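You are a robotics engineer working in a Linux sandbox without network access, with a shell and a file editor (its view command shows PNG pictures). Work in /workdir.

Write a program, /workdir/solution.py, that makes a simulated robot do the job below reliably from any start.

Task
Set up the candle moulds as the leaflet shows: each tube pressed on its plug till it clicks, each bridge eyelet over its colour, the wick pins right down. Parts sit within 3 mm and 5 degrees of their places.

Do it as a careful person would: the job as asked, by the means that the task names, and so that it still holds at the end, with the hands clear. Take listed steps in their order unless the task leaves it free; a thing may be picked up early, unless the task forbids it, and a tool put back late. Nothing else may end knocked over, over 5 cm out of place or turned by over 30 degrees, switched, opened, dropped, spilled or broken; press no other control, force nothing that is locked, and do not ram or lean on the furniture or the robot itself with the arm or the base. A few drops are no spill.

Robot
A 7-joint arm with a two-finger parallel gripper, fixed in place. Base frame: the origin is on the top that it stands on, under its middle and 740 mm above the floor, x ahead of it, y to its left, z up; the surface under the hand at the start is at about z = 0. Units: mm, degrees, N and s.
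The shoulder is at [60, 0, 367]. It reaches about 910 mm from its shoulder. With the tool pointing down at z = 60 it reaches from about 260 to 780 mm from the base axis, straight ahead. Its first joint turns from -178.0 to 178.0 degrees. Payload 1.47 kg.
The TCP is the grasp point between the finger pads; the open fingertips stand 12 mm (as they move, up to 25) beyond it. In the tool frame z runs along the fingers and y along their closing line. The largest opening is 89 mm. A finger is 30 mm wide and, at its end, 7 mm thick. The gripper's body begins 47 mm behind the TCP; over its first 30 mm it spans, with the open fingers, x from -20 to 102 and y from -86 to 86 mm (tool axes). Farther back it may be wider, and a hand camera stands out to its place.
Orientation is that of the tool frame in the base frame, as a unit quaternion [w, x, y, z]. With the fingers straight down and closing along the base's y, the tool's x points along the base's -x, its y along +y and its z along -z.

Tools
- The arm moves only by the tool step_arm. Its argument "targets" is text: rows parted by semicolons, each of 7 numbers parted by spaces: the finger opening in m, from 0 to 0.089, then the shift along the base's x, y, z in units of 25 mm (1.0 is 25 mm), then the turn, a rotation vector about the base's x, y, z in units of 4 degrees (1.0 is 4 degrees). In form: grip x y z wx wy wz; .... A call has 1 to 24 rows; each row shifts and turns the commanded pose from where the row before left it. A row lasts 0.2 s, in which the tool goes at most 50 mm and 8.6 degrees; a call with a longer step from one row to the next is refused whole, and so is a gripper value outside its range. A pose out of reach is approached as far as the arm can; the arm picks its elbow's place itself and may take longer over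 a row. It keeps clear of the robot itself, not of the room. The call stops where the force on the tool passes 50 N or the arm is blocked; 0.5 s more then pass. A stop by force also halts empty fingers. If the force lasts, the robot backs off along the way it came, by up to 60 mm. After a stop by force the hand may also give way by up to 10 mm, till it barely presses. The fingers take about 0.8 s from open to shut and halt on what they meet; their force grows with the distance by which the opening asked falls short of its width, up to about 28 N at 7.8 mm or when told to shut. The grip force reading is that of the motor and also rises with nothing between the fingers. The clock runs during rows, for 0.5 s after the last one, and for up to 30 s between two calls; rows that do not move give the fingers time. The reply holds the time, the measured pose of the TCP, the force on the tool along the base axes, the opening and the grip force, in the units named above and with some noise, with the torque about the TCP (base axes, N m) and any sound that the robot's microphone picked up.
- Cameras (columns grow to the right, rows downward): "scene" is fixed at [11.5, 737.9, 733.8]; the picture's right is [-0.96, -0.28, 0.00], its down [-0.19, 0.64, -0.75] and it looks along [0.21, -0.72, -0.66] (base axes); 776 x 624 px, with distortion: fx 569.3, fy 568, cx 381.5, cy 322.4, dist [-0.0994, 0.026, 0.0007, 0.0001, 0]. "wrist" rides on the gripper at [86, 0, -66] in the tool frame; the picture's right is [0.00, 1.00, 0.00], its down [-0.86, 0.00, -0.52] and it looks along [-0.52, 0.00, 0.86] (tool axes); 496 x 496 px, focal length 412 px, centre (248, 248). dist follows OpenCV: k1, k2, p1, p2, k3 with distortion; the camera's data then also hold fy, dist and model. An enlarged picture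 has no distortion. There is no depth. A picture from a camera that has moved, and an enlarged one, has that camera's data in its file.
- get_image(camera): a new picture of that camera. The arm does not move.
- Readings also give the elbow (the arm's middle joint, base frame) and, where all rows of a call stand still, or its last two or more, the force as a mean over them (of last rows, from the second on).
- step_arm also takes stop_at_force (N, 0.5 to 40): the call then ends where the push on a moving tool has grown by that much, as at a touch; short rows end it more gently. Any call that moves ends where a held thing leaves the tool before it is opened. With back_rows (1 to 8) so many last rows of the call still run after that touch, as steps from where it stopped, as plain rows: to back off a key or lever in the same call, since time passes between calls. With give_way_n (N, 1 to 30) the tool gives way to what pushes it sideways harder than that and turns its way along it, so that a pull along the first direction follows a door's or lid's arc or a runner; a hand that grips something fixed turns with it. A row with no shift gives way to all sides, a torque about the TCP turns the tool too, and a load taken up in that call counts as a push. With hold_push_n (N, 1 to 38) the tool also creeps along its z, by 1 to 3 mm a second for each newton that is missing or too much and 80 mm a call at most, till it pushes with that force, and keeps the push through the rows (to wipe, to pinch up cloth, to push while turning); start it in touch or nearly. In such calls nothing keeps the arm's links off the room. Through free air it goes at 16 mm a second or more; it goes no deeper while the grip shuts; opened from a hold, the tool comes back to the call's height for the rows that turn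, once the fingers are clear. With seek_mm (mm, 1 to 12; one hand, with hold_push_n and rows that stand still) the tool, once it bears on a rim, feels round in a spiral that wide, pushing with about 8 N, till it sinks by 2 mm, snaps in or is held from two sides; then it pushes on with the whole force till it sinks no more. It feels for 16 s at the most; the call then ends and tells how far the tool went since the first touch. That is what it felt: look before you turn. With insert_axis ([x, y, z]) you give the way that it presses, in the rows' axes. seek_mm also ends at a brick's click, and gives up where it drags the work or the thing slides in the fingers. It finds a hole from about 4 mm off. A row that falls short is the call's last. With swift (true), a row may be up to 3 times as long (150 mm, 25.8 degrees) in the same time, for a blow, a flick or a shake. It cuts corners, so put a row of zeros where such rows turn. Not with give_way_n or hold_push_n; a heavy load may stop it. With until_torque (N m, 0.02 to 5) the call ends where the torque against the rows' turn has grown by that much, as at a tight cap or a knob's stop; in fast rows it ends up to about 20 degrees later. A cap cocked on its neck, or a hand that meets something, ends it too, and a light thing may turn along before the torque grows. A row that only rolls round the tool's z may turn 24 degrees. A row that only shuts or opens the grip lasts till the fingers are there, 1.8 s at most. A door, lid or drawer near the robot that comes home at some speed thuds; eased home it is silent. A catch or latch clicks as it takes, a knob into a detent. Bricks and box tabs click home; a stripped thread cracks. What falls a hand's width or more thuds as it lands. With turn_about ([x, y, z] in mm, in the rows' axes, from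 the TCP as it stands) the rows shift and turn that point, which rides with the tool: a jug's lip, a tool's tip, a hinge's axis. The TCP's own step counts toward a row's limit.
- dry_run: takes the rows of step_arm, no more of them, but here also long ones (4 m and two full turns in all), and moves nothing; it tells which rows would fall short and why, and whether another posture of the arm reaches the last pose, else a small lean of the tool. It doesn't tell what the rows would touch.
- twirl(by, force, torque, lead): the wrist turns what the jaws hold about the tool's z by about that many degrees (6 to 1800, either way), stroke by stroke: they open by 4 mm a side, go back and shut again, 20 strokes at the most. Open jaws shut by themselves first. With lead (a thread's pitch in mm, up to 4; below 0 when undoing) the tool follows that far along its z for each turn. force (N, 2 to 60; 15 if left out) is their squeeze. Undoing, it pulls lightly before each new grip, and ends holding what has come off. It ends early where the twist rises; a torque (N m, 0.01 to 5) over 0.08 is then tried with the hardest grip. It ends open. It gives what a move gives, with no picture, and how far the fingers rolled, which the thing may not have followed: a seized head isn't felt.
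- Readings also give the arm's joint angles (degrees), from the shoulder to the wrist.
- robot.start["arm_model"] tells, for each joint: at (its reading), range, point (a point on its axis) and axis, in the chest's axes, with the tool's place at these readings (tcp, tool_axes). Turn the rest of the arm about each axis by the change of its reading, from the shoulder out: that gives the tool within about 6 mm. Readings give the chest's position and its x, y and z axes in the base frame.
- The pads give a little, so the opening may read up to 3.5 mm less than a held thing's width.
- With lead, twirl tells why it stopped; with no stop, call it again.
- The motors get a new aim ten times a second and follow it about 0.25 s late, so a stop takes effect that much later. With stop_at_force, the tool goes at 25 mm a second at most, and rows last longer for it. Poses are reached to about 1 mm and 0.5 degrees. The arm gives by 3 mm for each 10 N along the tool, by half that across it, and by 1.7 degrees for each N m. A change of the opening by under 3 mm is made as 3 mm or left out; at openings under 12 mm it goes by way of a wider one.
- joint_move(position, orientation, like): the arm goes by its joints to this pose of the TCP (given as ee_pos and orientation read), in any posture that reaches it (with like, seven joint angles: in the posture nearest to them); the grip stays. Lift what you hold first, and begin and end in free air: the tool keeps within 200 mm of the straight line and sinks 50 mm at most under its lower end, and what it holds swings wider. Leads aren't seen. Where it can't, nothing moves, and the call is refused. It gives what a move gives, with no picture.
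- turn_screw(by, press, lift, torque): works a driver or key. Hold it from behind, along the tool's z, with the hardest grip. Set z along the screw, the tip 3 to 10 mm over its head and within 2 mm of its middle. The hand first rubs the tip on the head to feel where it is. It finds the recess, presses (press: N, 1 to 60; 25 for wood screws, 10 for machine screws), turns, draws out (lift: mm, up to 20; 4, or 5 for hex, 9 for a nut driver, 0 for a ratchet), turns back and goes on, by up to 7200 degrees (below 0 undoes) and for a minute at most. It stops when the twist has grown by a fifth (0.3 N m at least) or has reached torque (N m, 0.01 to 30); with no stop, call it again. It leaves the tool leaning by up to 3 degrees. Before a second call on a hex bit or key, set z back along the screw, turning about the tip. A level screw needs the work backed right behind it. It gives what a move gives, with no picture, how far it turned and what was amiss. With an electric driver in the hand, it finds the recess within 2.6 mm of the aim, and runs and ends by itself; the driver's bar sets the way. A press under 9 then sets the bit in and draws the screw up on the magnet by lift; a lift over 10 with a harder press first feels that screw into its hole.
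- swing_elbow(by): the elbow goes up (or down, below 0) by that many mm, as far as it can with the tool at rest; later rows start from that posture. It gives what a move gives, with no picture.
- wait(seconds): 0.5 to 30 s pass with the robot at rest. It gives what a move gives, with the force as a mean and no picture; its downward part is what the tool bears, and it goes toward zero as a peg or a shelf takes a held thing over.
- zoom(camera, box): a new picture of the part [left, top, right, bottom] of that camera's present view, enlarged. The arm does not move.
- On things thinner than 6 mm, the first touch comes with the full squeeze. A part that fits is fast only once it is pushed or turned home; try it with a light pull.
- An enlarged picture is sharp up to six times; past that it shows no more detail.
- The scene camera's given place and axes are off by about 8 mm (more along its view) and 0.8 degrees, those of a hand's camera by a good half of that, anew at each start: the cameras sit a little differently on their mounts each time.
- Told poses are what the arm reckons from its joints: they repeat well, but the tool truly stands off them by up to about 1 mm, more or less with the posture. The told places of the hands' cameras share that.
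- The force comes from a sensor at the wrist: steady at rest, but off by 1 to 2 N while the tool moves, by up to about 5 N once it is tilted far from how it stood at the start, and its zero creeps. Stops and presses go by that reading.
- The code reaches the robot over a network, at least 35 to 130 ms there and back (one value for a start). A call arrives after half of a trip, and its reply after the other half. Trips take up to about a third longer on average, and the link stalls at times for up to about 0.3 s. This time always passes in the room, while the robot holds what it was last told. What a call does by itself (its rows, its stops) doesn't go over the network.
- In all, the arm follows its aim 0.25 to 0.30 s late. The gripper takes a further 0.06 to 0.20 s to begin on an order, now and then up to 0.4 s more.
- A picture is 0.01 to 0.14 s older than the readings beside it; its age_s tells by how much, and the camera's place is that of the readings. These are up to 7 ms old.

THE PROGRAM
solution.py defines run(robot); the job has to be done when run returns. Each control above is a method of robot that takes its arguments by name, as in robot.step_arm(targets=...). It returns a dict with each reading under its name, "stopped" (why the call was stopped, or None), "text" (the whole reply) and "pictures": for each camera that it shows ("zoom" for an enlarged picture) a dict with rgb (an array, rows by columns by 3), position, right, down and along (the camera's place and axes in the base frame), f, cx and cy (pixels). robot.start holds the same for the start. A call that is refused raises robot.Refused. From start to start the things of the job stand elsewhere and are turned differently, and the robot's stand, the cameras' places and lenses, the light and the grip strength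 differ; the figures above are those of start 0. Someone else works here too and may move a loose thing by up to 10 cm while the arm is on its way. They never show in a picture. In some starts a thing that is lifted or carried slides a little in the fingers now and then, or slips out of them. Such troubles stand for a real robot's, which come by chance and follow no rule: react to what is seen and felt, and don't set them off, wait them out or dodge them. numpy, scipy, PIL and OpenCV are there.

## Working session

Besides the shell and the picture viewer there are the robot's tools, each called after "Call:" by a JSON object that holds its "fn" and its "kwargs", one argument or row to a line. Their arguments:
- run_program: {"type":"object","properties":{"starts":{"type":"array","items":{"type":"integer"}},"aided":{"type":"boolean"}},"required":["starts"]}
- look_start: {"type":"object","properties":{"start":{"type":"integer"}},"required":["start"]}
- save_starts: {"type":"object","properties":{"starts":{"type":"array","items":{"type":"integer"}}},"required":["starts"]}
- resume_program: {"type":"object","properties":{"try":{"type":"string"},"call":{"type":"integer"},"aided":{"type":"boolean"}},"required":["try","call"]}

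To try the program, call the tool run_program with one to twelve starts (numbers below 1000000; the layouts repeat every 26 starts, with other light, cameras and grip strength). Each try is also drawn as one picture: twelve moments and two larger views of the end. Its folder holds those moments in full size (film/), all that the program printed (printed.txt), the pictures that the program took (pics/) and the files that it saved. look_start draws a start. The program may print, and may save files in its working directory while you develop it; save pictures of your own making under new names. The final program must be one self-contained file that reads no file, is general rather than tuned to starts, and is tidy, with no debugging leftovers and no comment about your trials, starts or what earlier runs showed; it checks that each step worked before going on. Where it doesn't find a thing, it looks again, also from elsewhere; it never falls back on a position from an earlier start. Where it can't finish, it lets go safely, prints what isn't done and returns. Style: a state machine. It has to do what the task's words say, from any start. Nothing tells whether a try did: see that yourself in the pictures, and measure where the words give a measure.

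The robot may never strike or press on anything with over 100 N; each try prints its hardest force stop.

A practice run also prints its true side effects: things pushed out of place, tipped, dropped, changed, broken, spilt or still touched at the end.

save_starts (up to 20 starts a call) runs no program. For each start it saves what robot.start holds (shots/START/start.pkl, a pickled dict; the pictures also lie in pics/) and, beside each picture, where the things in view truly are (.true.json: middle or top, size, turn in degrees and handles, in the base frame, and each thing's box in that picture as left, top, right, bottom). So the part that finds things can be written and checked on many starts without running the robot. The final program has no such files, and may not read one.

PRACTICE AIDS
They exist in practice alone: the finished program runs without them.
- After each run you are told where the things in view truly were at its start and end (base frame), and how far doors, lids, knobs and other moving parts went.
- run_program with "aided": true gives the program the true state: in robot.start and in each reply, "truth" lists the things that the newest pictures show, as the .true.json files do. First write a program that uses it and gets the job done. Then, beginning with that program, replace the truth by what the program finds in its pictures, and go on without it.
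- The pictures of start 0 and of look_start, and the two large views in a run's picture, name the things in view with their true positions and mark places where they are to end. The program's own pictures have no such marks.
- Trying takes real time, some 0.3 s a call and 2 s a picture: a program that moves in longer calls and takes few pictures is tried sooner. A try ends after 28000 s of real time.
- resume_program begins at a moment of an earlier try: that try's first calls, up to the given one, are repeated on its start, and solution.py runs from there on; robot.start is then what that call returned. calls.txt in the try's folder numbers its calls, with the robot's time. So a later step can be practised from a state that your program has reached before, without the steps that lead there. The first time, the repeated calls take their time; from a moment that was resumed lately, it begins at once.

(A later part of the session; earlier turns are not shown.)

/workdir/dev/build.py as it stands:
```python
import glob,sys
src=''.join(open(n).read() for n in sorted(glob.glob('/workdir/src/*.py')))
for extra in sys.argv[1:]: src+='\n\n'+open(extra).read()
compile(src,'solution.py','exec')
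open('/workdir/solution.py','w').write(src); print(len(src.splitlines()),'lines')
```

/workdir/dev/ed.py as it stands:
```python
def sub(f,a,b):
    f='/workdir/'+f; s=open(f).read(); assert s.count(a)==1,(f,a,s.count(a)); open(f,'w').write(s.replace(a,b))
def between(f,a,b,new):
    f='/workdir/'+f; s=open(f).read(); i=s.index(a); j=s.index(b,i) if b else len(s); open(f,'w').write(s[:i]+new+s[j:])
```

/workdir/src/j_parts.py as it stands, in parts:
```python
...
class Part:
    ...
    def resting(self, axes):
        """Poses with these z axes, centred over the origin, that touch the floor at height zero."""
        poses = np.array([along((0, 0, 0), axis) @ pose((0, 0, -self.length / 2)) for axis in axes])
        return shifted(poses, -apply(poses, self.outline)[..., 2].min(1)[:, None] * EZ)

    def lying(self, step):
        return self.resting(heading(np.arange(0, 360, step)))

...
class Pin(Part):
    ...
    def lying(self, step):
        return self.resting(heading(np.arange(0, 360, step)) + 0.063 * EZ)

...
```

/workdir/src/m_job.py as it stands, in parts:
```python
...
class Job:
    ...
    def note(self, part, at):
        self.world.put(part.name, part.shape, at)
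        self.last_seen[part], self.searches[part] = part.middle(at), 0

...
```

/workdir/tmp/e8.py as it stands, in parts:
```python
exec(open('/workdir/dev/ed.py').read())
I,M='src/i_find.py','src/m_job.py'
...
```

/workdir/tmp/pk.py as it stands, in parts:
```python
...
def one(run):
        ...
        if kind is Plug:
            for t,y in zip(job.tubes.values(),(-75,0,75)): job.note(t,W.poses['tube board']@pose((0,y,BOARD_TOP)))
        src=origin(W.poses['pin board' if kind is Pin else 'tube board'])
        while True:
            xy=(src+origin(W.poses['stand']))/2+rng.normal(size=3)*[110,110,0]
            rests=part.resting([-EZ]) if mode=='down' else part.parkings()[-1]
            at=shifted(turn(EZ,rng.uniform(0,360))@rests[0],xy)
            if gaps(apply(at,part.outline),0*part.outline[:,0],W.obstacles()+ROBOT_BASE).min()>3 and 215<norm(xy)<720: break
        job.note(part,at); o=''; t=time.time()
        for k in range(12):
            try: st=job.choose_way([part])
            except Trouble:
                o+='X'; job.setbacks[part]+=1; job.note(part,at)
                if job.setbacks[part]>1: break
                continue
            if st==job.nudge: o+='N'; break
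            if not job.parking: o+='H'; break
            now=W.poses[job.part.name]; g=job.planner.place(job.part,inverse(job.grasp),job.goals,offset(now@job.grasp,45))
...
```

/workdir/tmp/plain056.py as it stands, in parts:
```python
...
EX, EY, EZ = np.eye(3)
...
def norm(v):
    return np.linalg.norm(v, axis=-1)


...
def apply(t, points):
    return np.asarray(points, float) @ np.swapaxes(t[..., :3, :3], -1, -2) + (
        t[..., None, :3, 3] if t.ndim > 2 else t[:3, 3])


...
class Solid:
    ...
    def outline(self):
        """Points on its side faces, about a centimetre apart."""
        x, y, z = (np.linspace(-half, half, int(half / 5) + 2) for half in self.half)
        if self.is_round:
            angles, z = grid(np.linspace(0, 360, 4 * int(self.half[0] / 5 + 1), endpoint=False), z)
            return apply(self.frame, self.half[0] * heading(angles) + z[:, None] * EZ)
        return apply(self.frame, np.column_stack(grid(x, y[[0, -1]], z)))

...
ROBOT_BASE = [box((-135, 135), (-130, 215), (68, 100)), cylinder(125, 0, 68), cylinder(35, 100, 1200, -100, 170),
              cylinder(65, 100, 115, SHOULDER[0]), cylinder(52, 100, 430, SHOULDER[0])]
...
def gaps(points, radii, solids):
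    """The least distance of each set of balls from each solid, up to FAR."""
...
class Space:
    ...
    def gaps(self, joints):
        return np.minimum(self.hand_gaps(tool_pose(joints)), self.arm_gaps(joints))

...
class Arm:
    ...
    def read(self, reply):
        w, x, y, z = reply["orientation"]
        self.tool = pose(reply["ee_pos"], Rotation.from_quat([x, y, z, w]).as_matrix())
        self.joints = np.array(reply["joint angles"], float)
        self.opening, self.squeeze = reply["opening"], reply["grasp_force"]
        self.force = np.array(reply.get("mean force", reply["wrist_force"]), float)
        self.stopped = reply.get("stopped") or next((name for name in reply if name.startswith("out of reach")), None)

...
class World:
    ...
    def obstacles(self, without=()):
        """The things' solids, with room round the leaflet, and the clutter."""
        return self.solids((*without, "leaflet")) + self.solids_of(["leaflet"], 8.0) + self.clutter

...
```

```bash
cd /workdir && sed -n 1,300p src/m_job.py | cut -c1-200
```

```text
# ---------------------------------------------------------------- the job

SURVEY_BEARINGS = (-85, -42, 0, 42, 85)
MOST_STEPS, MOST_SETBACKS, MOST_SEARCHES, MOST_NUDGES, MOST_DETOURS = 600, 8, 3, 10, 8
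DETOUR_COST = 20.0


class Job:
    """A state machine: each state is a method that does one thing, checks it and returns the next state."""

    def __init__(self, robot):
        self.arm, self.world = Arm(robot), World()
        self.planner = Planner(self.world)
        self.plugs, self.tubes, self.pins = ({c: kind(c) for c in COLOURS} for kind in (Plug, Tube, Pin))
        self.bridge = Bridge()
        self.steps = [list(self.plugs.values()), list(self.tubes.values()), [self.bridge], list(self.pins.values())]
        self.parts = list(itertools.chain(*self.steps))
        self.done, self.clicked, self.doubted, self.last_seen = set(), set(), set(), {}
        self.setbacks, self.searches, self.set_aside = (collections.Counter() for _ in range(3))
        self.overviews = self.part = self.grasp = self.held = self.goals = self.goal = self.target = None
        self.ready = self.parking = self.inspected = False
        self.fumbles, self.nudges, self.refuted = 0, 0, []

    def run(self):
        state = self.survey
        for _ in range(MOST_STEPS):
            try:
                state = state()
            except (Trouble, ValueError, LookupError) as trouble:
                state = self.recover(trouble)
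            if state is None:
                break
        self.finish()

    # ------------------------------------------------------------ moving

    def space(self):
        if self.held is None:
            return Space(self.world.obstacles(), self.arm.grip)
        return Space(self.world.obstacles(), self.part.width, apply(self.held, self.part.outline))

    def go(self, joints):
        """Brings the arm to a posture: straight out of a narrow place, across by the joints, and straight in."""
        arm = self.arm
        across, step = (arm.travel, 25.0) if self.held is None else (arm.convey, GENTLE_STEP)
        first, *stops = self.space().route(arm.joints, joints)
        if first is not arm.joints:
            arm.glide(shifted(arm.aim, origin(tool_pose(first)) - origin(tool_pose(arm.joints))), step)
        for stop in stops:
            across(stop)
        if stops[-1] is not joints:
            arm.glide(tool_pose(joints), step)
        arm.rest(1.0)

    def go_near(self, target, rise=0.0, back=0.0):
        """Brings the tool to a pose from which it can go straight to a target."""
        arm, space, tool = self.arm, self.space(), offset(target, rise, back)
        self.target = target
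        near = norm(origin(tool) - origin(arm.tool)) < 45 and norm(rotation_between(arm.tool, tool)) < 20
        if not (near and space.is_straight(arm.tool, tool) and joint_margin(follow(arm.joints, target)) > 3):
            joints, cost = space.rate(tool[None], target[None])
            if not np.isfinite(cost[0]):
                raise Trouble("a pose is out of the arm's reach")
            self.go(joints[0])
        arm.settle(tool)

    def go_to_any(self, choices):
        """Goes to the first of some postures that the arm gets to; tells whether there was one."""
        for joints in choices:
            with contextlib.suppress(Trouble):
                self.go(joints)
                return True
        return False

    def withdraw(self):
        """Draws the hand up, clear of whatever may lie round it."""
        ways = [origin(tool_pose(way)) for _, way in self.space().ways_out(self.arm.joints)]
        self.arm.shift(min(ways, key=lambda place: max(0, 200 - place[2])) - ways[0], step=GENTLE_STEP)

    def set_fingers(self, opening):
        """Opens or shuts the empty fingers, having drawn the hand up where they could meet something."""
        arm, solids = self.arm, self.world.obstacles()
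        if min(Space(solids, width).hand_gaps(arm.tool[None]).min() for width in np.linspace(arm.grip, opening, 6)) < 2:
            self.withdraw()
        arm.set_grip(opening)
        if abs(arm.opening - opening) > 4:
            raise Trouble("the fingers met something")

    # ------------------------------------------------------------ looking

    def tour(self, points, distances, earlier=()):
        """Sharp views of some points from different sides."""
        views = list(earlier)
        lean, side, farther = grid((15, 27, 38), np.arange(0, 360, 20), (1.0, 1.3))
        directions = heading(side) * np.sin(np.radians(lean))[:, None] + np.cos(np.radians(lean))[:, None] * EZ
        for distance in distances:
            eyes = points.mean(0) + distance * farther[:, None] * directions
            if self.go_to_any(viewpoints(self.space(), self.arm.joints, eyes, points, self.world.solids_of(["leaflet"]),
                                         (38 - lean) / 8 + (farther - 1) * 8, [view.pose for view in views])):
                views.append(self.arm.look_sharp())
                views[-1].screens += self.load()
        return views

    def look_round(self):
        """Turns the camera, from high up, to one part of the table after another."""
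        foot = SHOULDER * EX
        for side in SURVEY_BEARINGS[::-1] if self.arm.joints[0] > 0 else SURVEY_BEARINGS:
            eyes = foot + np.array([[440], [500]]) * heading(0.27 * side) + 620 * EZ
            points = patch(pose(foot) @ turn(EZ, side) @ pose(430 * EX), 220, 220, 0)
            if self.go_to_any(viewpoints(self.space(), self.arm.joints, eyes, points, [])):
                yield side

    def load(self):
        """The solids of the part in the fingers."""
        if self.held is None:
            return []
        return [solid.placed(self.arm.tool @ self.held, 1.0) for solid in self.part.shape.solids]

    def note(self, part, at):
        self.world.put(part.name, part.shape, at)
        self.last_seen[part], self.searches[part] = part.middle(at), 0

    def missing(self):
        return [part for part in self.parts if part.name not in self.world.poses]

    def loose(self):
        """The parts that lie at a known place and are still to be put home."""
        return [part for part in self.parts if part.name in self.world.poses and part not in self.done]

    def find(self, parts, views):
        """Notes those of some parts that two of the views show from near."""
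        for part in parts:
            at = part.recognise(views, self.world)
            if at is not None:
                self.last_seen[part] = part.middle(at)
                if well_shown(part.middle(at), views):
                    self.note(part, at)

    def see(self, part, *guesses):
        """Looks from where the hand is whether a part lies near one of some poses, and notes where."""
        view = self.arm.look_at(apply(np.array(guesses), part.outline), 8)
        for guess in guesses:
            at = part.confirm(guess, [view], 1.4, 2.5, self.world.solids([part.name]))
            if at is not None:
                self.note(part, at)
                return True
        return False

    def expect(self, part, *guesses):
        if not self.see(part, *guesses):
            self.world.forget(part.name)
            raise Trouble(f"the {part.name} is not where it should be")

    def stand_is_unmoved(self):
        at, blockers = self.world.poses["stand"], self.world.solids(["stand"]) + self.load()
        seen, agreement = fit(STAND, at, [self.arm.look()], (2, 2, 0.5, 0, 0, 0.6), blockers=blockers)
        points = apply(self.part.home, self.part.outline)
        return agreement > 0.45 and norm(apply(seen, points) - apply(at, points)).max() < self.part.play

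    # ------------------------------------------------------------ where the parts belong

    def home(self, part):
        """A part's place: a tube's is on its plug and a pin's under its eyelet, as those were last seen."""
        at = self.world.poses["stand"] @ part.home
        if isinstance(part, Tube):
            guide = self.world.poses[self.plugs[part.colour].name] @ pose(PLUG_HEIGHT * EZ)
        elif isinstance(part, Pin):
            guide = self.world.poses[self.bridge.name] @ pose((SEAT_X[part.colour], 0, BRIDGE_THICKNESS))
        else:
            return at
        return shifted(at, (origin(guide) - origin(at)) * [1, 1, 0])

    def is_home(self, part):
        return (part.apart(self.world.poses[part.name], self.world.poses["stand"] @ part.home) < (3.5, 4.5)).all()

    def is_covered(self, part):
        """Whether a later step has put something on it."""
        if isinstance(part, Plug):
            return self.tubes[part.colour] in self.done
        later = {Tube: [self.bridge], Bridge: self.pins.values(), Pin: []}[type(part)]
        return not self.done.isdisjoint(later)

    def plan_home(self, part):
        goals = shifted(self.home(part), np.outer(part.drops, EZ))
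        return Plan(*self.planner.grasp(part, goals), part, goals, False)

    def plan_aside(self, part):
        if self.set_aside[part] < MOST_DETOURS:
            for goals in self.planner.parkings(part, self.last_seen[part]):
                plans = [Plan(*self.planner.grasp(way, goals), way, goals, True) for way in (part, *part.makeshifts())]
                plan = min(plans, key=lambda plan: plan.cost)
                if np.isfinite(plan.cost):
                    return plan
        return Plan(np.inf, None, part, None, True)

    def in_the_way(self, part):
        """The loose parts, not yet set aside, that lie close to a part or to its place; the closest first."""
        places = np.array([self.last_seen[part], origin(self.home(part))])
        distances = {other: norm((self.last_seen[other] - places)[:, :2]).min() for other in self.loose()
                     if other != part and not self.set_aside[other]}
        return [other for other in sorted(distances, key=distances.get) if distances[other] < 90]

    def begin(self, plan):
        _, self.grasp, self.part, self.goals, self.parking = plan
        return self.reach

    # ------------------------------------------------------------ states: finding things

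    def survey(self):
        """Finds the stand, the two boards, the leaflet and whatever else is in the way."""
        self.arm.shift(max(0, 420 - self.arm.tool[2, 3]) * EZ, step=40)
        self.overviews = views = [self.arm.look() for _ in self.look_round()]
        if not views:
            raise Trouble("there is no place to look from")
        found = find_furniture(views, self.refuted)
        for name, shape in FURNITURE.items():
            self.world.put(name, shape, found[shape])
        self.world.clutter = find_clutter(views) + [self.world.wall(), UNSEEN_PARTS]
        self.world.bare_spots = find_bare_table(views)
        return self.calibrate

    def calibrate(self):
        """Measures the stand, how the camera sits on the hand, and with that the leaflet."""
        points, views = patch(self.world.poses["stand"], 125, 35, 40), []
        for distances in ((310, 310, 310, 250), (330, 270)):
            views = self.tour(points, distances, views)
            found = fit_stand(self.world.poses["stand"], views)
            if found is not None:
                self.arm.mount, self.world.poses["stand"] = found
                self.arm.calibrated = True
                for view in self.overviews:
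                    view.remount(self.arm.mount)
                self.world.refit("leaflet", self.overviews, within=40)
                return self.take_stock
        raise self.refute("stand")

    def refute(self, name):
        """Notes that a near look did not bear out where a piece of furniture is, and gives that as a trouble."""
        self.refuted.append((FURNITURE[name], origin(self.world.poses[name])))
        return Trouble(f"the {name} was not seen well")

    def take_stock(self):
        """Finds the parts on and round the two boards."""
        views = self.tour(patch(self.world.poses["pin board"], 125, 45, 40), (340, 340))
        self.world.refit("pin board", views)
        self.find_pins(views)
        self.find([self.bridge], views)
        if set(self.missing()).issuperset([self.bridge, *self.pins.values()]):
            raise self.refute("pin board")
        views = self.tour(patch(self.world.poses["tube board"], 105, 125, 25), (360, 360, 360))
        self.world.refit("tube board", views)
        moulds = [*self.plugs.values(), *self.tubes.values()]
        self.find(moulds, views)
        if set(self.missing()).issuperset(moulds):
            raise self.refute("tube board")
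        self.world.clutter.remove(UNSEEN_PARTS)
        self.ready = True
        return self.choose

    def find_pins(self, views):
        """Looks into the holders, with the pin board either way round."""
        def in_holders(board):
            holders = [solid.placed(board) for solid in PIN_BOARD.solids]
            found = {pin: pin.confirm(board @ pose((x, y, BOARD_TOP)), views, 1.5, 2, holders)
                     for pin, (x, y) in zip(self.pins.values(), HOLDERS)}
            return board, {pin: at for pin, at in found.items() if at is not None}

        boards = self.world.poses["pin board"] @ turn(EZ, [0, 180])
        self.world.poses["pin board"], found = max(map(in_holders, boards), key=lambda way: len(way[1]))
        for pin, at in found.items():
            self.note(pin, at)

    def hiding_places(self, part):
        """Where a part was last seen, then wherever a view from high up hints at it, then round about."""
        board = origin(self.world.poses["tube board" if isinstance(part, (Plug, Tube)) else "pin board"])
        start = self.last_seen.get(part, board)
        yield start
        hints = [place for _ in self.look_round() for place in part.hints(self.arm.look_sharp(), self.world)]
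        hints.sort(key=lambda place: min(norm(place - start), norm(place - board) + 150))
        yield from spread_out(hints, 70)[:2 + 2 * self.searches[part]]
        if self.searches[part] > 1 or not hints:
            yield from start + 170 * heading(np.arange(0, 360, 72) + 25 * self.searches[part])

    def search(self):
        """Looks for a part that is not where it should be, and takes in what else has changed there."""
        part, world = self.part, self.world
        self.searches[part] += 1
        self.withdraw()
        self.arm.set_grip(WIDE_OPEN)
        for place in self.hiding_places(part):
            views = self.tour(patch(pose(place * [1, 1, 0]), 100, 100, 25), (360, 360, 360))
            for name in ("tube board", "pin board"):
                if well_shown(origin(world.poses[name]), views):
                    world.refit(name, views)
            for other in self.loose():
                if well_shown(self.last_seen[other], views):
                    world.put(other.name, other.shape, other.confirm(world.poses[other.name], views, 2.5, 3,
                                                                     world.solids([other.name])))
```

```bash
cd /workdir && sed -n 300,600p src/m_job.py | cut -c1-200
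```

```text
                                                                     world.solids([other.name])))
            self.find(self.missing(), views)
            if part.name in world.poses:
                break
        return self.choose

    def inspect(self):
        """Looks the stand over, and takes up again whatever on it is not as it was left."""
        world, before = self.world, self.world.poses["stand"]
        if self.held is None:
            self.set_fingers(WIDE_OPEN)
        views = self.tour(patch(before, 125, 30, 70), (320, 320, 320))
        if not world.refit("stand", views):
            raise Trouble("the stand was not found")
        for part in self.done:
            world.poses[part.name] = world.poses["stand"] @ inverse(before) @ world.poses[part.name]
        self.doubted.clear()
        for part in [part for part in self.parts[::-1] if part in self.done]:
            if isinstance(part, Plug) and self.is_covered(part):
                continue
            at = part.confirm(world.poses[part.name], views, 1.5, 2, world.solids([part.name]))
            if at is not None:
                self.note(part, at)
            if at is None or not self.is_home(part):
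                self.doubted.add(part)
                if self.held is None and not self.is_covered(part):
                    self.done.remove(part)
                    world.put(part.name, part.shape, at)
        self.inspected = True
        if self.held is None:
            return self.choose
        self.goals = shifted(self.home(self.part), np.outer(self.part.drops, EZ))
        return self.carry

    # ------------------------------------------------------------ states: moving a part

    def choose(self):
        """Takes up the easiest part of the first step that is not done."""
        self.target = None
        step = next((step for step in self.steps if not self.done.issuperset(step)), None)
        if step is None:
            return None if self.inspected else self.inspect
        at_hand = [part for part in step if part in self.loose()]
        for part in self.missing():
            if self.searches[part] < (MOST_SEARCHES if part in step and not at_hand else 1):
                self.part = part
                return self.search
        for part in at_hand:
            if self.is_home(part):
                self.part = part
                return self.finish_part
        for tube in self.tubes.values():
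            if tube in self.loose() and not self.set_aside[tube] and tube.may_roll_off(
                    self.world.poses[tube.name], self.world.poses["tube board"]):
                plan = self.plan_aside(tube)
                if np.isfinite(plan.cost):
                    return self.begin(plan)
        return self.choose_way(at_hand) if at_hand else None

    def choose_way(self, parts):
        """Plans to take a part straight home, or by way of a place where it can be taken better, or to make room."""
        direct = min(map(self.plan_home, parts), key=lambda plan: plan.cost - 10 * (plan.part == self.part))
        if direct.cost > DETOUR_COST + 10 and (not self.set_aside[direct.part] or np.isinf(direct.cost)):
            for detour in map(self.plan_aside, sorted(parts, key=lambda part: part != direct.part)):
                if detour.cost + DETOUR_COST < direct.cost:
                    return self.begin(detour)
        if np.isfinite(direct.cost):
            return self.begin(direct)
        self.part = part = direct.part
        if isinstance(part, Pin):
            if abs(self.world.poses[part.name][2, 2]) < 0.3 and self.nudges < MOST_NUDGES:
                return self.nudge
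        elif self.setbacks[part]:
            for clearing in map(self.plan_aside, self.in_the_way(part)):
                if np.isfinite(clearing.cost):
                    return self.begin(clearing)
        self.world.forget(part.name)
        raise Trouble(f"the {part.name} cannot be taken where it lies")

    def nudge(self):
        """Pushes a pin's head away from what it lies against, so that it has to be looked for anew."""
        arm, pin = self.arm, self.part
        at = self.world.poses.pop(pin.name)
        self.nudges += 1
        tool, shift = self.planner.nudge(pin, at)
        self.set_fingers(0)
        self.go_near(tool, rise=NUDGE_HOVER)
        if not arm.shift(-NUDGE_HOVER * EZ, step=4, stop_at_force=5) or not arm.shift(shift, step=2, stop_at_force=5):
            raise Trouble(f"the hand was stopped beside the {pin.name}")
        arm.glide(offset(arm.aim, NUDGE_HOVER))
        return self.choose

    def reach(self):
        """Brings the open hand near the part, and makes sure that it and its neighbours still lie there."""
        part, poses = self.part, self.world.poses
        at = poses[part.name]
        cost = self.planner.taking(part, (at @ self.grasp)[None])[0]
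        self.go_near(at @ self.grasp, back=PICK_BACK)
        self.arm.set_grip(part.width + PICK_ROOM)
        self.expect(part, at)
        for tube in self.tubes.values():
            if tube != part and tube in self.loose() and norm(self.last_seen[tube] - self.last_seen[part]) < 110:
                self.see(tube, poses[tube.name])
        changed = self.planner.taking(part, (poses[part.name] @ self.grasp)[None])[0] > cost + 6
        return self.choose if changed or (part.apart(at, poses[part.name]) > (5, 6)).any() else self.take

    def take(self):
        """Grips the part and lifts it clear."""
        arm, part, at = self.arm, self.part, self.world.poses[self.part.name]
        tool = at @ self.grasp
        arm.settle(offset(tool, back=PICK_BACK))
        self.world.forget(part.name)
        self.clicked.discard(part)
        self.inspected, self.fumbles, arm.sounds = False, 0, ""
        if not arm.line(offset(arm.aim, back=-PICK_BACK), step=5, stop_at_force=5):
            raise Trouble(f"the hand was stopped on its way to the {part.name}")
        arm.settle(tool)
        arm.set_grip(part.width - 4.5)
        if not arm.holds(part.width):
            raise Trouble(f"the fingers did not get the {part.name}")
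        self.held = inverse(arm.tool) @ at
        for shift in self.planner.way_out(part, at, arm.tool)[1]:
            arm.glide(shifted(arm.aim, shift), LIFT_STEP)
        return self.carry

    def carry(self):
        """Brings the part over its place."""
        part = self.part
        self.goal = self.planner.place(part, self.held, self.goals, self.arm.tool)
        if self.goal is None:
            return self.choose_other_place
        self.go_near(self.goal @ inverse(self.held), rise=part.hover)
        return self.aim if self.parking or self.inspected or self.stand_is_unmoved() else self.inspect

    def choose_other_place(self):
        """Finds a place to set aside a part that cannot be put home as it is held."""
        planner, part, tool = self.planner, self.parts[self.parts.index(self.part)], self.arm.tool
        for goals in itertools.chain(planner.parkings(part, origin(tool)), planner.resting_places(part, origin(tool))):
            if planner.place(self.part, self.held, goals, tool) is not None:
                self.goals, self.parking = goals, True
                return self.carry
        return self.set_down

    def set_down(self):
        """Lowers the part where it is till it touches and lets it go, so that it has to be looked for anew."""
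        arm, part = self.arm, self.part
        if arm.holds(part.width):
            arm.shift(-arm.tool[2, 3] * EZ, step=4, stop_at_force=4)
        self.last_seen[part], self.held = part.middle(arm.tool @ self.held), None
        arm.set_grip(part.width + RELEASE_ROOM)
        self.back_off(back=RELEASE_BACK)
        return self.choose

    def aim(self):
        """Measures how the part sits in the fingers."""
        arm, part = self.arm, self.part
        at = arm.tool @ self.held
        seen = part.in_fingers(at, arm.tool, arm.look_at(apply(at, part.outline), 10))
        if seen is None and not self.parking:
            raise Trouble(f"the {part.name} was not seen well in the fingers")
        if seen is not None:
            self.held = inverse(arm.tool) @ seen
            if (part.apart(at, seen) > (4, 5)).any():
                self.target = None
                raise Trouble(f"the {part.name} has slid in the fingers")
        return self.put

    def put(self):
        """Lowers the part till it touches, and feels round for its seat where it touches too early."""
        arm, part = self.arm, self.part
        tool = self.goal @ inverse(self.held)
        entry, slack, turns = (6, 8, []) if self.parking else (part.entry, part.slack, [0, 180, 90, 270])
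        arm.settle(offset(tool, part.hover))
        for miss in [0 * EX, *(1.6 * heading(np.array(turns) + 45 * self.fumbles))]:
            arm.settle(offset(shifted(tool, miss), entry + 4))
            arm.shift(-(entry + 7) * EZ, step=1.5 if entry < 50 else 3, stop_at_force=part.touch)
            if not arm.holds(part.width):
                raise Trouble(f"the {part.name} slipped out")
            if arm.tool[2, 3] - tool[2, 3] < slack:
                return self.let_go
        raise Trouble(f"the {part.name} did not go in")

    def let_go(self):
        """Opens the fingers, draws back and looks where the part stands."""
        arm, part = self.arm, self.part
        at, self.held = arm.tool @ self.held, None
        self.note(part, at)
        self.listen()
        arm.set_grip(part.width + RELEASE_ROOM)
        arm.glide(offset(arm.aim, back=RELEASE_BACK), step=10)
        if self.parking:
            self.set_aside[part] += 1
            self.expect(part, self.goal, at)
            return self.choose
        self.expect(part, self.home(part), at)
        if not self.is_home(part):
            raise Trouble(f"the {part.name} is not quite in its place")
        return self.finish_part

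    def finish_part(self):
        """Presses a tube on till it clicks and a pin right down."""
        part = self.part
        if isinstance(part, Tube):
            if part not in self.clicked:
                self.press(part.width - 12, 38)
            if part not in self.clicked and self.height(part) > 0.9:
                raise Trouble(f"the {part.name} did not click")
        elif isinstance(part, Pin) and self.height(part) > 1.2:
            self.press(0, 5)
        if not self.is_home(part):
            raise Trouble(f"the {part.name} is not quite in its place")
        self.done.add(part)
        return self.choose

    def listen(self):
        if "snap" in self.arm.sounds:
            self.clicked.add(self.part)

    def height(self, part):
        return self.world.poses[part.name][2, 3] - part.home[2, 3]

    def press(self, opening, force):
        """Presses on top of the part with the fingertips, up to a force, and looks at it."""
        arm, part = self.arm, self.part
        tool = self.planner.press(part, opening)
        self.inspected = False
        self.set_fingers(opening)
        self.go_near(tool, rise=PRESS_HOVER)
        arm.settle(offset(tool, 4))
        arm.press(force, tool[2, 3] - self.height(part) - 2)
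        self.listen()
        arm.shift(30 * EZ)
        self.expect(part, self.home(part), self.world.poses[part.name])

    # ------------------------------------------------------------ states: trouble, and ending

    def recover(self, trouble):
        """Goes on after a step that did not work, unless that keeps happening."""
        print(f"Setback: {trouble}")
        self.setbacks[self.part] += 1
        if self.setbacks[self.part] > (MOST_SETBACKS if self.ready else 2):
            return None
        return self.get_free if self.ready else self.survey

    def get_free(self):
        """Draws the hand back from where a step stopped, and tries that step another way."""
        arm, part = self.arm, self.part
        arm.rest(0.5)
        arm.aim = arm.tool
        dropped = self.held is not None and not arm.holds(part.width)
        if self.target is not None and not dropped:
            self.planner.failed.append(self.target)
        self.target = None
        if dropped:
            self.last_seen[part], self.held = part.middle(arm.tool @ self.held), None
        if self.held is not None:
            self.fumbles += 1
            self.back_off(rise=np.clip(self.goals[0, 2, 3] + part.hover - (arm.tool @ self.held)[2, 3], 8, 120))
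            return self.carry if self.fumbles < 3 else self.choose_other_place
        if arm.grip < part.width and arm.opening > 1:
            arm.set_grip(max(arm.opening, part.width) + RELEASE_ROOM)
        self.back_off(back=RELEASE_BACK)
        if dropped and self.done:
            self.withdraw()
            return self.inspect
        return self.choose

    def back_off(self, rise=0.0, back=0.0):
        """Moves the tool up or back along the fingers, as far as that is free."""
        for share in (1, 0.5, 0.25):
            tool = offset(self.arm.aim, share * rise, share * back)
            if self.space().is_straight(self.arm.aim, tool):
                self.arm.line(tool, step=8, stop_at_force=12)
                break

    def finish(self):
        """Sets down whatever is still held, leaves the hand clear and tells how far the job got."""
        with contextlib.suppress(Trouble):
            if self.held is not None:
                self.set_down()
            self.withdraw()
        undone = [part.name for part in self.parts if part not in self.done]
        doubted = [part.name for part in self.parts if part in self.done & self.doubted]
        print(f"Not done: {', '.join(undone)}." if undone else "The candle moulds are set up.")
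        if doubted:
            print(f"Not seen in place at the last look: {', '.join(doubted)}.")


def run(robot):
    Job(robot).run()
```

```bash
cd /workdir && cat src/j_parts.py | cut -c1-160
```

```text
# ---------------------------------------------------------------- finding the loose parts

def in_pixels(view, size):
    """A size (mm) on the table, as it shows in the middle of a view."""
    return np.clip(size * view.f / view.depth(view.at_height(view.middle, 20)), 1, 60)


def light_spots(view, radius):
    """Where a view has more red or more blue than nearly all of a ring of a radius (mm) round that place."""
    radius = in_pixels(view, radius)
    light = np.log(cv2.GaussianBlur(view.rgb, (0, 0), radius / 8)[..., ::2] + 8)
    shifts = np.round(radius * heading(np.arange(0, 360, 30))[:, :2]).astype(int)
    return sum((light > np.roll(light, shift, (0, 1)) + 0.15).any(-1).astype(np.uint8) for shift in shifts) > 9


def thin_things(view, width):
    """How far each pixel differs from what is usual in a square of a width (mm) round it."""
    usual = cv2.medianBlur(view.rgb.astype(np.uint8), 2 * int(in_pixels(view, width / 2)) + 1).astype(np.float32)
    return np.abs(np.log((cv2.GaussianBlur(view.rgb, (0, 0), 0.8) + 8) / (usual + 8))).max(-1)


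def colour_mask(view, colour):
    """One where a pixel has a colour, and less where it might, as teal is dulled by the glow of the wood."""
    if colour not in view.cache:
        _, red, blue = np.moveaxis(view.tones(0.8), -1, 0)
        if colour == "red":
            mask = (red + 0.8 * blue > 0.33) & (red > 0.48)
        elif colour == "yellow":
            mask = (blue + 0.9 * red < -0.38) & (blue < -0.58)
        elif colour == "teal":
            mask = (0.75 * (red < -0.13) + 0.25 * (red < -0.27)) * (blue > -0.35)
        elif colour == "cream":
            mask = light_spots(view, 15) & (red > -0.05) & (red < 0.36) & (blue > -0.4) & (blue < 0)
            mask = cv2.morphologyEx(mask.astype(np.uint8), cv2.MORPH_OPEN, square(view, 5))
        else:
            mask = above(thin_things(view, 11), 0.1, 0.05)
        view.cache[colour] = mask.astype(np.float32)
    return view.cache[colour]


def square(view, size):
    """A square of about a size (mm) on the table, in pixels."""
    return np.ones([int(np.clip(size * view.f / view.eye[2], 3, 25))] * 2)


def blobs(view, colour, smallest, largest, known):
    """The patches of a colour, not on a known solid, whose area (square mm) lies in a range: mask and middle."""
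    shades = colour_mask(view, colour).copy()
    rows, columns = np.nonzero(shades)
    places = view.at_height(np.column_stack([columns, rows]), 0)
    shades[rows, columns] *= ~hidden(known + view.screens, view.eye, places) & (norm(places) < 950)
    for level in np.unique(shades[shades > 0]):
        mask = (shades >= level).astype(np.uint8)
        count, labels, _, middles = cv2.connectedComponentsWithStats(cv2.dilate(mask, square(view, 6)))
        sizes = np.bincount(labels.ravel(), mask.ravel())
        for i in range(1, count):
            if smallest < sizes[i] * (view.depth(view.at_height(middles[i], 30)) / view.f) ** 2 < largest:
                yield (mask * (labels == i)).astype(np.float32), middles[i]


def painted_side(radius, low, high):
    """Points on a cylinder's side, and their outward normals times the areas they stand for."""
    angles, shares = grid(np.arange(0, 360, 10), np.linspace(0.1, 0.9, 5))
    points = radius * heading(angles) + (low + shares[:, None] * (high - low)) * EZ
    return np.stack([points, heading(angles) * 2 * np.pi * radius * (high - low) / len(angles)])


def painted_end(inner, outer, middle, normal):
    """The same for a flat ring."""
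    angles, shares = grid(np.arange(0, 360, 15), np.linspace(0.15, 0.85, 4))
    points = middle + np.sqrt(inner ** 2 + shares[:, None] * (outer ** 2 - inner ** 2)) * heading(angles)
    return np.stack([points, 0 * points + normal * np.pi * (outer ** 2 - inner ** 2) / len(angles)])


def painted_drum(radius, low, high):
    return np.hstack([painted_side(radius, low, high), painted_end(0, radius, low * EZ, -EZ),
                      painted_end(0, radius, high * EZ, EZ)])


def seen_paint(paint, poses, view):
    """For each pose, the painted points, and how many square pixels each stands for."""
    points, normals = apply(poses, paint[0]), paint[1] @ np.swapaxes(poses[:, :3, :3], 1, 2)
    return points, np.maximum(dot(normals, view.eye - points), 0) * view.f ** 2 / view.depth(points).clip(1) ** 3


def evidence(shape, at, views, blockers, tolerance):
    """The number of a shape's edge points that lie near a seen edge, less a price for each that should."""
    total = 0.0
    for view in views:
        scan = Scan(view, shape, at, 4 * tolerance, blockers)
        if scan.count:
            total += (scan.support(tolerance * scan.per_mm / scan.step)[:, HALF_SCAN] - 0.35).sum()
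    return total


def grasps(width, tilts, anchors, insets, offsets, face, wanted):
    """Tool poses in a part's frame that close along its y axis, and a cost for each.

    An anchor on the part lies on the pad, at an inset from its tip and an offset from its middle.
    face holds points at which the pads can touch; the wanted number of them should lie on the pad.
    """
    tip = finger_reach(width)
    tools = np.array([pose(anchor) @ turn(EY, 180 + tilt) @ pose((offset, 0, inset - tip))
                      for tilt, anchor, inset, offset in itertools.product(tilts, anchors, insets, offsets)])
    local = apply(inverse(tools), face)
    touching = ((np.abs(local[..., 0]) < 13.5) & (local[..., 2] < tip) & (local[..., 2] > tip - 30)).sum(1)
    costs = (2 * np.maximum(1, wanted / touching.clip(1)) ** 2 + np.abs(local.mean(1)[:, 0]) / 6
             + angle_between(z_axis(tools), -EZ).clip(0, 30) / 10)
    return tools[touching > 0.5 * wanted], costs[touching > 0.5 * wanted]


def axis_points(low, high):
    return np.arange(low + 0.25, high, 0.5)[:, None] * EZ


class Part:
    """A loose part that is round about its z axis.

    home is its place in the stand's frame. On its way there it may first touch at the height entry above it,
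    and it is in once it is no higher than slack; drops are the heights from which it may be let go.
    sway is how far a guess at its tilt may be off, play how far its place may be, and touch the force with which
    it is set down.
    """

    spins = np.arange(0, 360, 15.0)
    sway, play, touch, drops = 5.0, 2.2, 5.0, (0.0,)

    def __init__(self, name, colour, shape, paints, width, length, home):
        self.name, self.colour, self.shape, self.paints = name, colour, shape, paints
        self.width, self.length, self.home = width, length, pose(home)
        self.outline = np.vstack([solid.outline() for solid in shape.solids])

    def __eq__(self, other):
        return isinstance(other, Part) and self.name == other.name

    def __hash__(self):
        return hash(self.name)

    def held_across(self, width, height, axis):
        """The same part with other grasps: turned square about an axis at a height where it has another width."""
        other, (angle, inset, side) = copy.copy(self), grid((90, -90), (2.5, 3.5), (-11, 0, 11))
        pads = pose(np.outer(side, EX) + np.outer(inset - finger_reach(width), EZ))
        other.width = width
        other.grasps = pose(height * EZ) @ turn(axis, angle) @ pads, 36 - 5 * inset + np.abs(side) / 6
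        return other

    def makeshifts(self):
        """Ways of holding it that serve to take it away from something that it lies against."""
        return [self.held_across(self.length, self.length / 2, EX)]

    def middle(self, at):
        return origin(at) + z_axis(at) * self.length / 2

    def apart(self, a, b):
        """How far two poses differ: the shift of the middle and the turn."""
        return np.array([norm(self.middle(a) - self.middle(b)), angle_between(z_axis(a), z_axis(b))])

    def resting(self, axes):
        """Poses with these z axes, centred over the origin, that touch the floor at height zero."""
        poses = np.array([along((0, 0, 0), axis) @ pose((0, 0, -self.length / 2)) for axis in axes])
        return shifted(poses, -apply(poses, self.outline)[..., 2].min(1)[:, None] * EZ)

    def lying(self, step):
        return self.resting(heading(np.arange(0, 360, step)))

    def leaning(self, slopes, step):
        return self.resting([EZ + slope * side for slope in slopes for side in heading(np.arange(0, 360, step))])

    def rests(self):
        """The ways in which it may be found."""
        return np.concatenate([self.resting([EZ, -EZ]), self.lying(7.5), self.leaning((0.17, 0.36), 30)])

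    def parkings(self):
        """The ways in which it can be set aside, the better first."""
        return [self.resting([EZ]), self.lying(45)]

    def colour_share(self, poses, views, blockers=()):
        """For each pose, how much of what should be coloured is; a half where none of it shows."""
        right, total = np.full(len(poses), 4.0), 8.0
        for view, (colour, paint) in itertools.product(views, self.paints.items()):
            points, areas = seen_paint(paint, poses, view)
            areas = areas * view.shows(points, blockers) / view.f ** 2 * 1e5
            right = right + dot(areas, sample(colour_mask(view, colour), view.project(points)))
            total = total + areas.sum(1)
        return right / total

    def covering(self, view, mask, middle, floor):
        """Resting poses whose coloured faces would cover a blob."""
        paint, = self.paints.values()
        poses = shifted(self.rests(), floor * EZ + view.at_height(middle, floor + 20) * [1, 1, 0])
        for _ in range(2):
            points, areas = seen_paint(paint, poses, view)
            centres = (points * areas[..., None]).sum(1) / areas.sum(1)[:, None].clip(1e-6)
            poses = shifted(poses, view.at_height(middle, centres[:, 2]) - centres)
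        points, areas = seen_paint(paint, poses, view)
        areas = areas * view.shows(points)
        both = dot(areas, sample(mask, view.project(points)))
        overlaps = both / (areas.sum(1) + mask.sum() - both)
        return poses[overlaps > max(0.25, 0.6 * overlaps.max())]

    def patches(self, view, world):
        """The blobs in a view that may belong to it."""
        colour, = self.paints
        return blobs(view, colour, self.width, 3 * self.width ** 2, world.coloured(colour, self.name))

    def hints(self, view, world):
        """Places at which a view from afar may show it."""
        return [view.at_height(middle, 25) for _, middle in self.patches(view, world)]

    def guesses(self, views, world):
        return [at for view in views for mask, middle in self.patches(view, world)
                for floor in world.floors(view, middle) for at in self.covering(view, mask, middle, floor)]

    def fit(self, at, views, shift, tilt, blockers=(), reaches=(6.0, 2.5)):
        frame = pose(self.middle(at), at[:3, :3])
        return fit(self.shape, at, views, [shift] * 3 + [tilt, tilt, 0], frame, blockers, reaches)

    def confirm(self, at, views, shift, tilt, blockers):
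        """The pose near a guess at which the views show it; None where they do not."""
        fits = [self.fit(at, views, shift, tilt, blockers)]
        if fits[0][1] < 0.8:
            fits.append(self.fit(at, views, shift + 2.5, 1.5 * tilt, blockers, (12, 6, 2.5)))
        at, agreement = max(fits, key=lambda found: found[1])
        coloured = self.colour_share(at[None], views, blockers)[0]
        return at if agreement > np.interp(coloured, (0.05, 0.1, 0.3), (0.87, 0.73, 0.58)) else None

    def in_fingers(self, at, tool, view):
        """Its pose between the pads, where it may have swung or slid down from a guess; None where it is not seen."""
        def slid(down):
            return fit(self.shape, shifted(at, -down * EZ), [view], (6, 0.4, 6, 0.7, 14, 0.5), pads, (), (18, 8, 2.5))

        pads = tool @ pose((finger_reach(self.width) - 8) * EZ)
        near, far = fit(self.shape, at, [view], (2, 0.4, 2, 0.7, 3, 0.5), pads, (), (5, 2.5)), slid(0)
        seen, agreement = far if far[1] > near[1] + 0.02 else near
        if agreement < 0.58:
            seen, agreement = max(map(slid, (12, 24, 36, 48)), key=lambda found: found[1])
        return seen if agreement > 0.58 else None

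    def recognise(self, views, world):
        """The pose that the views bear out best; None where there is none."""
        blockers, poses = world.solids([self.name]), np.array(self.guesses(views, world))
        if len(poses) == 0:
            return None
        shares = self.colour_share(poses, views, blockers)
        poses = poses[[i for i in np.argsort(-shares)[:140] if shares[i] > 0.2]]
        tried = []
        for at in sorted(poses, key=lambda at: -evidence(self.shape, at, views, blockers, 1.5)):
            if len(tried) < 7 and all((self.apart(at, other) > (6, 4 * self.sway)).any() for other in tried):
                tried.append(at)
        found = [at for at in (self.confirm(at, views, 3.5, self.sway, blockers) for at in tried) if at is not None]
        return max(found, key=lambda at: evidence(self.shape, at, views, blockers, 0.4), default=None)


class Plug(Part):
    sway, entry, slack, hover = 8.0, STAND_TOP - SEAT_FLOOR, 2.8, 40.0

    def __init__(self, colour):
        radius = TUBE_RADIUS[colour] + 1.5
        super().__init__(f"{colour} plug", colour, PLUG[colour], {colour: painted_drum(radius - 0.5, 0, 18)},
                         2 * radius, PLUG_HEIGHT, (SEAT_X[colour], 0, SEAT_FLOOR))
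        self.grasps = grasps(self.width, np.arange(-165, 181, 15), [10.4 * EZ], (3.5, 6.5), (-9, 0, 9),
                             axis_points(0, FLANGE_TOP), 14)

    def rests(self):
        return np.concatenate([self.resting([EZ, -EZ]), self.lying(22.5), self.leaning([0.42], 45)])


class Tube(Part):
    entry, slack, hover = PLUG_HEIGHT - FLANGE_TOP, 4.0, 40.0

    def __init__(self, colour):
        radius = TUBE_RADIUS[colour]
        super().__init__(f"{colour} tube", colour, TUBE[colour], {colour: painted_side(radius + 0.3, *BAND)},
                         2 * radius, TUBE_LENGTH, (SEAT_X[colour], 0, SEAT_FLOOR + FLANGE_TOP))
        self.grasps = grasps(self.width, np.arange(-165, 181, 15), [z * EZ for z in (25, 35, 45, 55)], (4.5, 9, 14),
                             [0], axis_points(0, TUBE_LENGTH), 52)

    def may_roll_off(self, at, board):
        """Whether it lies on the board so near the edge that it would go over if it rolled a little."""
        at = inverse(board) @ at
        roll = (0.2 * self.width + 4) * unit(np.cross(EZ, z_axis(at)))
        over = (np.abs(self.middle(at) + [roll, -roll])[:, :2] > TUBE_BOARD.solids[0].half[:2]).any()
        return abs(at[2, 2]) < 0.07 and self.middle(at)[2] > self.width / 2 + BOARD_TOP / 2 and over


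class Pin(Part):
    sway, touch, drops = 3.0, 4.0, (0.0, 7.0, 14.0)
    entry, slack, hover = PIN_NECK, 8.0, PIN_NECK + 22

    def __init__(self, colour):
        tip = POST_SHOULDER + BRIDGE_THICKNESS - PIN_NECK
        super().__init__(f"wick pin ({colour})", colour, PIN, {}, 2 * HEAD_RADIUS, PIN_LENGTH, (SEAT_X[colour], 0, tip))
        self.grasps = grasps(self.width, np.arange(-75, 76, 15), [PIN_HEAD * EZ], (3, 6), (-9, 0, 9),
                             axis_points(94.5, 107.5), 22)

    def lying(self, step):
        return self.resting(heading(np.arange(0, 360, step)) + 0.063 * EZ)

    def patches(self, view, world):
        return blobs(view, "cream", 40, 800, world.coloured("wick", self.name))

    def head_votes(self, heads, views, world):
        """In how many views there is a light spot at each of some places."""
        blockers = world.solids([self.name])
        return sum(sample(colour_mask(view, "cream"), view.project(heads)) * view.shows(heads, blockers)
                   for view in views)

    def with_shaft(self, heads, views, dips):
        """Poses, with the head at one of some places, whose shafts lie on thin lines."""
        side, dip = grid(np.arange(0, 360, 2), dips)
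        ways = heading(side) * np.cos(np.radians(dip))[:, None] - np.sin(np.radians(dip))[:, None] * EZ
        points = heads[:, None, None] + ways[:, None] * np.arange(16, 98, 6)[:, None]
        thin = sum(sample(colour_mask(view, "steel"), view.project(points)).mean(-1) for view in views) / len(views)
        best = np.column_stack(np.unravel_index(np.argsort(-thin, axis=None)[:15], thin.shape))
        return [along(heads[head] + PIN_HEAD * ways[way], -ways[way]) for head, way in best
                if thin[head, way] > thin.mean() + 0.2 + 0.3 / len(views)]

    def hints(self, view, world):
        return [place for place in super().hints(view, world) if self.with_shaft(place[None], [view], [4])]

    def guesses(self, views, world):
        """Poses at which two views show a head with a shaft."""
        found = []
        for view in views:
            for _, middle in self.patches(view, world):
                heads = view.at_height(middle, np.arange(6, 135, 3))
                votes = self.head_votes(heads, views, world)
                if votes.max() > 1.5:
                    found += self.with_shaft(heads[votes > votes.max() - 0.5], views, np.arange(-20, 84, 4))
        return found

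    def fit(self, *arguments):
        """A head that is seen very near the table, a board or the stand is taken to lie on it."""
        at, agreement = super().fit(*arguments)
        gaps_below = apply(at, PIN_HEAD * EZ)[2] - HEAD_RADIUS - np.array([0, BOARD_TOP, STAND_TOP])
        return shifted(at, -gaps_below.sum(where=np.abs(gaps_below) < 3.5) * EZ), agreement

    def recognise(self, views, world):
        """Looks into its eyelet and the holders first."""
        holders = [world.poses["pin board"] @ pose((x, y, BOARD_TOP)) for x, y in HOLDERS]
        for place in [world.poses["stand"] @ self.home, *holders]:
            if well_shown(apply(place, PIN_HEAD * EZ), views, world.solids([self.name])):
                at = self.confirm(place, views, 1.5, 2, world.solids([self.name]))
                if at is not None and (self.apart(at, place) < (6, 5)).all():
                    return at
        at = super().recognise(views, world)
        return at if at is not None and self.head_votes(apply(at, [PIN_HEAD * EZ]), views, world)[0] > 1.5 else None

    def parkings(self):
        return [self.lying(45)]

    def makeshifts(self):
        return [self.held_across(3.0, 64, EY)]


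class Bridge(Part):
    """The one part that is not round: its x axis runs from the red eyelet to the teal one."""

    spins = np.zeros(1)
    play, entry, slack, hover = 1.3, POST_TOP - POST_SHOULDER, 3.5, 40.0

    def __init__(self):
        paints = {c: painted_end(4.6, 7.2, np.array([SEAT_X[c], 0, BRIDGE_THICKNESS]), EZ) for c in COLOURS}
        super().__init__("bridge", None, BRIDGE, paints, 20.0, BRIDGE_THICKNESS, (0, 0, POST_SHOULDER))
        x, z = grid(np.arange(-129, 130, 2), np.arange(1, 10, 2))
        tools, costs = grasps(self.width, np.arange(-45, 46, 15), [(x, 0, 5) for x in range(-96, 97, 12)],
                              (3.5, 7), [0], np.column_stack([x, 0 * x, z]), 50)
        self.grasps = np.concatenate([tools, turn(EZ, 180) @ tools]), np.tile(costs, 2)

    def apart(self, a, b):
        return np.array([norm(self.middle(a) - self.middle(b)), norm(rotation_between(a, b))])

    def parkings(self):
        return [turn(EZ, np.arange(0, 360, 30))]

    def makeshifts(self):
        return []

    def colour_share(self, poses, views, blockers=()):
        """An eyelet counts as hidden also close beside a pin's head."""
        return super().colour_share(poses, views, [solid.placed(np.eye(4), 2.5) for solid in blockers])

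    def patches(self, view, world):
        return [blob for c in COLOURS for blob in blobs(view, c, 25, 400, world.coloured(c, self.name))]

    def guesses(self, views, world):
        """Poses, level from side to side, that put two eyelets on blobs of their colours."""
        found, heights = [], np.arange(BRIDGE_THICKNESS, POST_TOP + 14, 4)
        for view in views:
            rays = [(SEAT_X[c], view.at_height(middle, heights)) for c in COLOURS
                    for _, middle in blobs(view, c, 25, 400, world.coloured(c, self.name))]
            for (x_a, a), (x_b, b) in itertools.combinations(rays, 2):
                spans = b - a[:, None]
                fitting = (np.abs(norm(spans) - (x_b - x_a)) < 2.5) & (np.abs(spans[..., 2]) < 0.5 * (x_b - x_a))
                for i, j in np.argwhere(fitting):
                    slope = turn(EY, angle_between(spans[i, j], EZ) - 90)
                    found.append(flat(*a[i], bearing(spans[i, j])) @ slope @ pose((-x_a, 0, -BRIDGE_THICKNESS)))
        return found

    def fit(self, at, views, shift, tilt, blockers=(), reaches=(6.0, 2.5)):
        frame = pose(self.middle(at), at[:3, :3])
        return fit(self.shape, at, views, [shift] * 3 + [tilt, tilt / 4, tilt / 4], frame, blockers, reaches)
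```

```bash
cd /workdir && python - <<'E'
exec(open('dev/ed.py').read())
sub('src/j_parts.py','return [self.resting([EZ]), self.lying(45)]','return [self.resting([EZ]), self.lying(45), self.resting([-EZ])]')
s=open('tmp/pk.py').read()
s=s.replace("        job.note(part,at); o=''; t=time.time()\n","        if mode!='down': continue\n        job.note(part,at); o=f'[r{norm(xy):.0f} g{gaps(apply(at,part.outline),0*part.outline[:,0],W.obstacles([part.name])+ROBOT_BASE).min():.0f}]'; t=time.time()\n")
open('tmp/pk2.py','w').write(s)
E
head -20 dev/sv.py | cut -c1-160; nproc; timeout 570 python tmp/pk2.py 2>&1 | tail -20 | cut -c1-200
```

```text
"""survey views from saved pictures, and true furniture by layout"""
import sys,json; sys.path.insert(0,'/workdir/dev')
from lv import *
G=current(); globals().update({k:v for k,v in G.items() if not k.startswith('__') and k!='run'})
def pic(f,mount=None,opening=88.9,slack=5.0):
    p=json.load(open(f[:-4]+'.json')); p['rgb']=cv2.imread(f)[:,:,::-1]; v=View(p,mount)
    tool=v.told@inverse(CAMERA_IN_TOOL); v.screens=[s.placed(tool,slack) for s in finger_solids(opening)]+ROBOT_BASE; return v
def files(run,kind='wrist'): return [f for f in sorted(glob.glob(folder(run)+f'/pics/*{kind}.png'),key=lambda f:int(os.path.basename(f).split('_')[0])) if '/000
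def survey(run): return [pic(f) for f in files(run)[:5]]
def layouts():
    f='/workdir/tmp/furniture.pkl'
    if not os.path.exists(f):
        D={}
        for l in sorted(glob.glob('/workdir/runs/0[34]*/log.pkl')):
            run=l.split('/')[-2]; T=truths(getlog(run),100); d=D.setdefault(int(run.split('start')[1])%26,{})
            for n,tn in (('stand','candle mould stand'),('tube board',)*2,('pin board',)*2,('leaflet',)*2):
                if tn in T: d.setdefault(n,flat(*T[tn]['centre'][:2],0,T[tn]['yaw'])@pose((0,-97.5*(n=='leaflet'),0)))
        pickle.dump(D,open(f,'wb'))
    return pickle.load(open(f,'rb'))
RUNS=[d.split('/')[-1] for d in sorted(glob.glob('/workdir/runs/0[3-9]*_start*')) if d.split('/')[-1][:3]>='034' and d.split('/')[-1][:3] not in('037','041','04
2
1023 Pld:[r247 g60]luH(16s) Pld:[r449 g9]lluH(35s) Tud:[r314 g13]lH(59s)
1024 Pld:[r369 g10]luH(14s) Pld:[r600 g5]luH(11s) Tud:[r410 g30]llH(96s)
1025 Pld:[r245 g23]luH(14s) Pld:[r420 g10]luH(14s) Tud:[r424 g11]lH(46s)
1026 Pld:[r309 g56]luH(15s) Pld:[r461 g5]luH(15s) Tud:[r325 g23]lH(50s)
1027 Pld:[r658 g22]luH(15s) Pld:[r546 g18]luH(14s) Tud:[r378 g3]lH(48s)
1031 Pld:[r400 g3]lluH(28s) Pld:[r247 g46]luH(12s) Tud:[r461 g8]llH(94s)
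1032 Pld:[r350 g9]luH(13s) Pld:[r228 g46]lluH(19s) Tud:[r397 g17]luH(47s)
1033 Pld:[r286 g17]luH(15s) Pld:[r441 g22]luH(15s) Tud:[r361 g16]lH(26s)
1034 Pld:[r244 g60]luH(15s) Pld:[r654 g38]luH(11s) Tud:[r389 g11]lH(54s)
1035 Pld:[r454 g43]luH(16s) Pld:[r548 g18]luH(16s) Tud:[r586 g21]lH(50s)
```

```bash
cd /workdir && python dev/lint.py; python dev/build.py && cp solution.py tmp/plain057.py && wc solution.py && grep -n -i -E "truth|open\(|pickle|json|imwrite|debug|trial|start [0-9]|TODO|print\(" solution.py | cut -c1-170; sed -n 1,60p solution.py | cut -c1-150
```

```text
2406 lines
  2406  14159 118638 solution.py
2355:        print(f"Setback: {trouble}")
2400:        print(f"Not done: {', '.join(undone)}." if undone else "The candle moulds are set up.")
2402:            print(f"Not seen in place at the last look: {', '.join(doubted)}.")
"""Sets up the candle moulds: plugs, tubes, bridge and wick pins, in the leaflet's order.

Units are mm, degrees and N, in the robot's base frame unless a name says otherwise.
"""
import collections
import contextlib
import copy
import itertools

import cv2
import numpy as np
from scipy import fft, ndimage
from scipy.spatial.transform import Rotation

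# ---------------------------------------------------------------- geometry

EX, EY, EZ = np.eye(3)


class Trouble(Exception):
    """A step did not work."""


def norm(v):
    return np.linalg.norm(v, axis=-1)


def unit(v):
    v = np.asarray(v, float)
    return v / np.maximum(norm(v)[..., None], 1e-12)


def dot(a, b):
    return (a * b).sum(-1)


def wrap(angle):
    return (angle + 180.0) % 360.0 - 180.0


def angle_between(a, b):
    return np.degrees(np.arccos(np.clip(dot(unit(a), unit(b)), -1, 1)))


def bearing(v):
    return np.degrees(np.arctan2(v[..., 1], v[..., 0]))


def heading(angle):
    a = np.radians(angle)
    return np.stack([np.cos(a), np.sin(a), np.zeros_like(a)], -1)


def pose(position=(0, 0, 0), axes=None):
    """A 4x4 pose, or an array of them."""
    position = np.asarray(position, float)
    axes = np.eye(3) if axes is None else np.asarray(axes, float)
    out = np.zeros(np.broadcast_shapes(position.shape[:-1], axes.shape[:-2]) + (4, 4))
    out[..., :3, :3], out[..., :3, 3], out[..., 3, 3] = axes, position, 1
    return out
```

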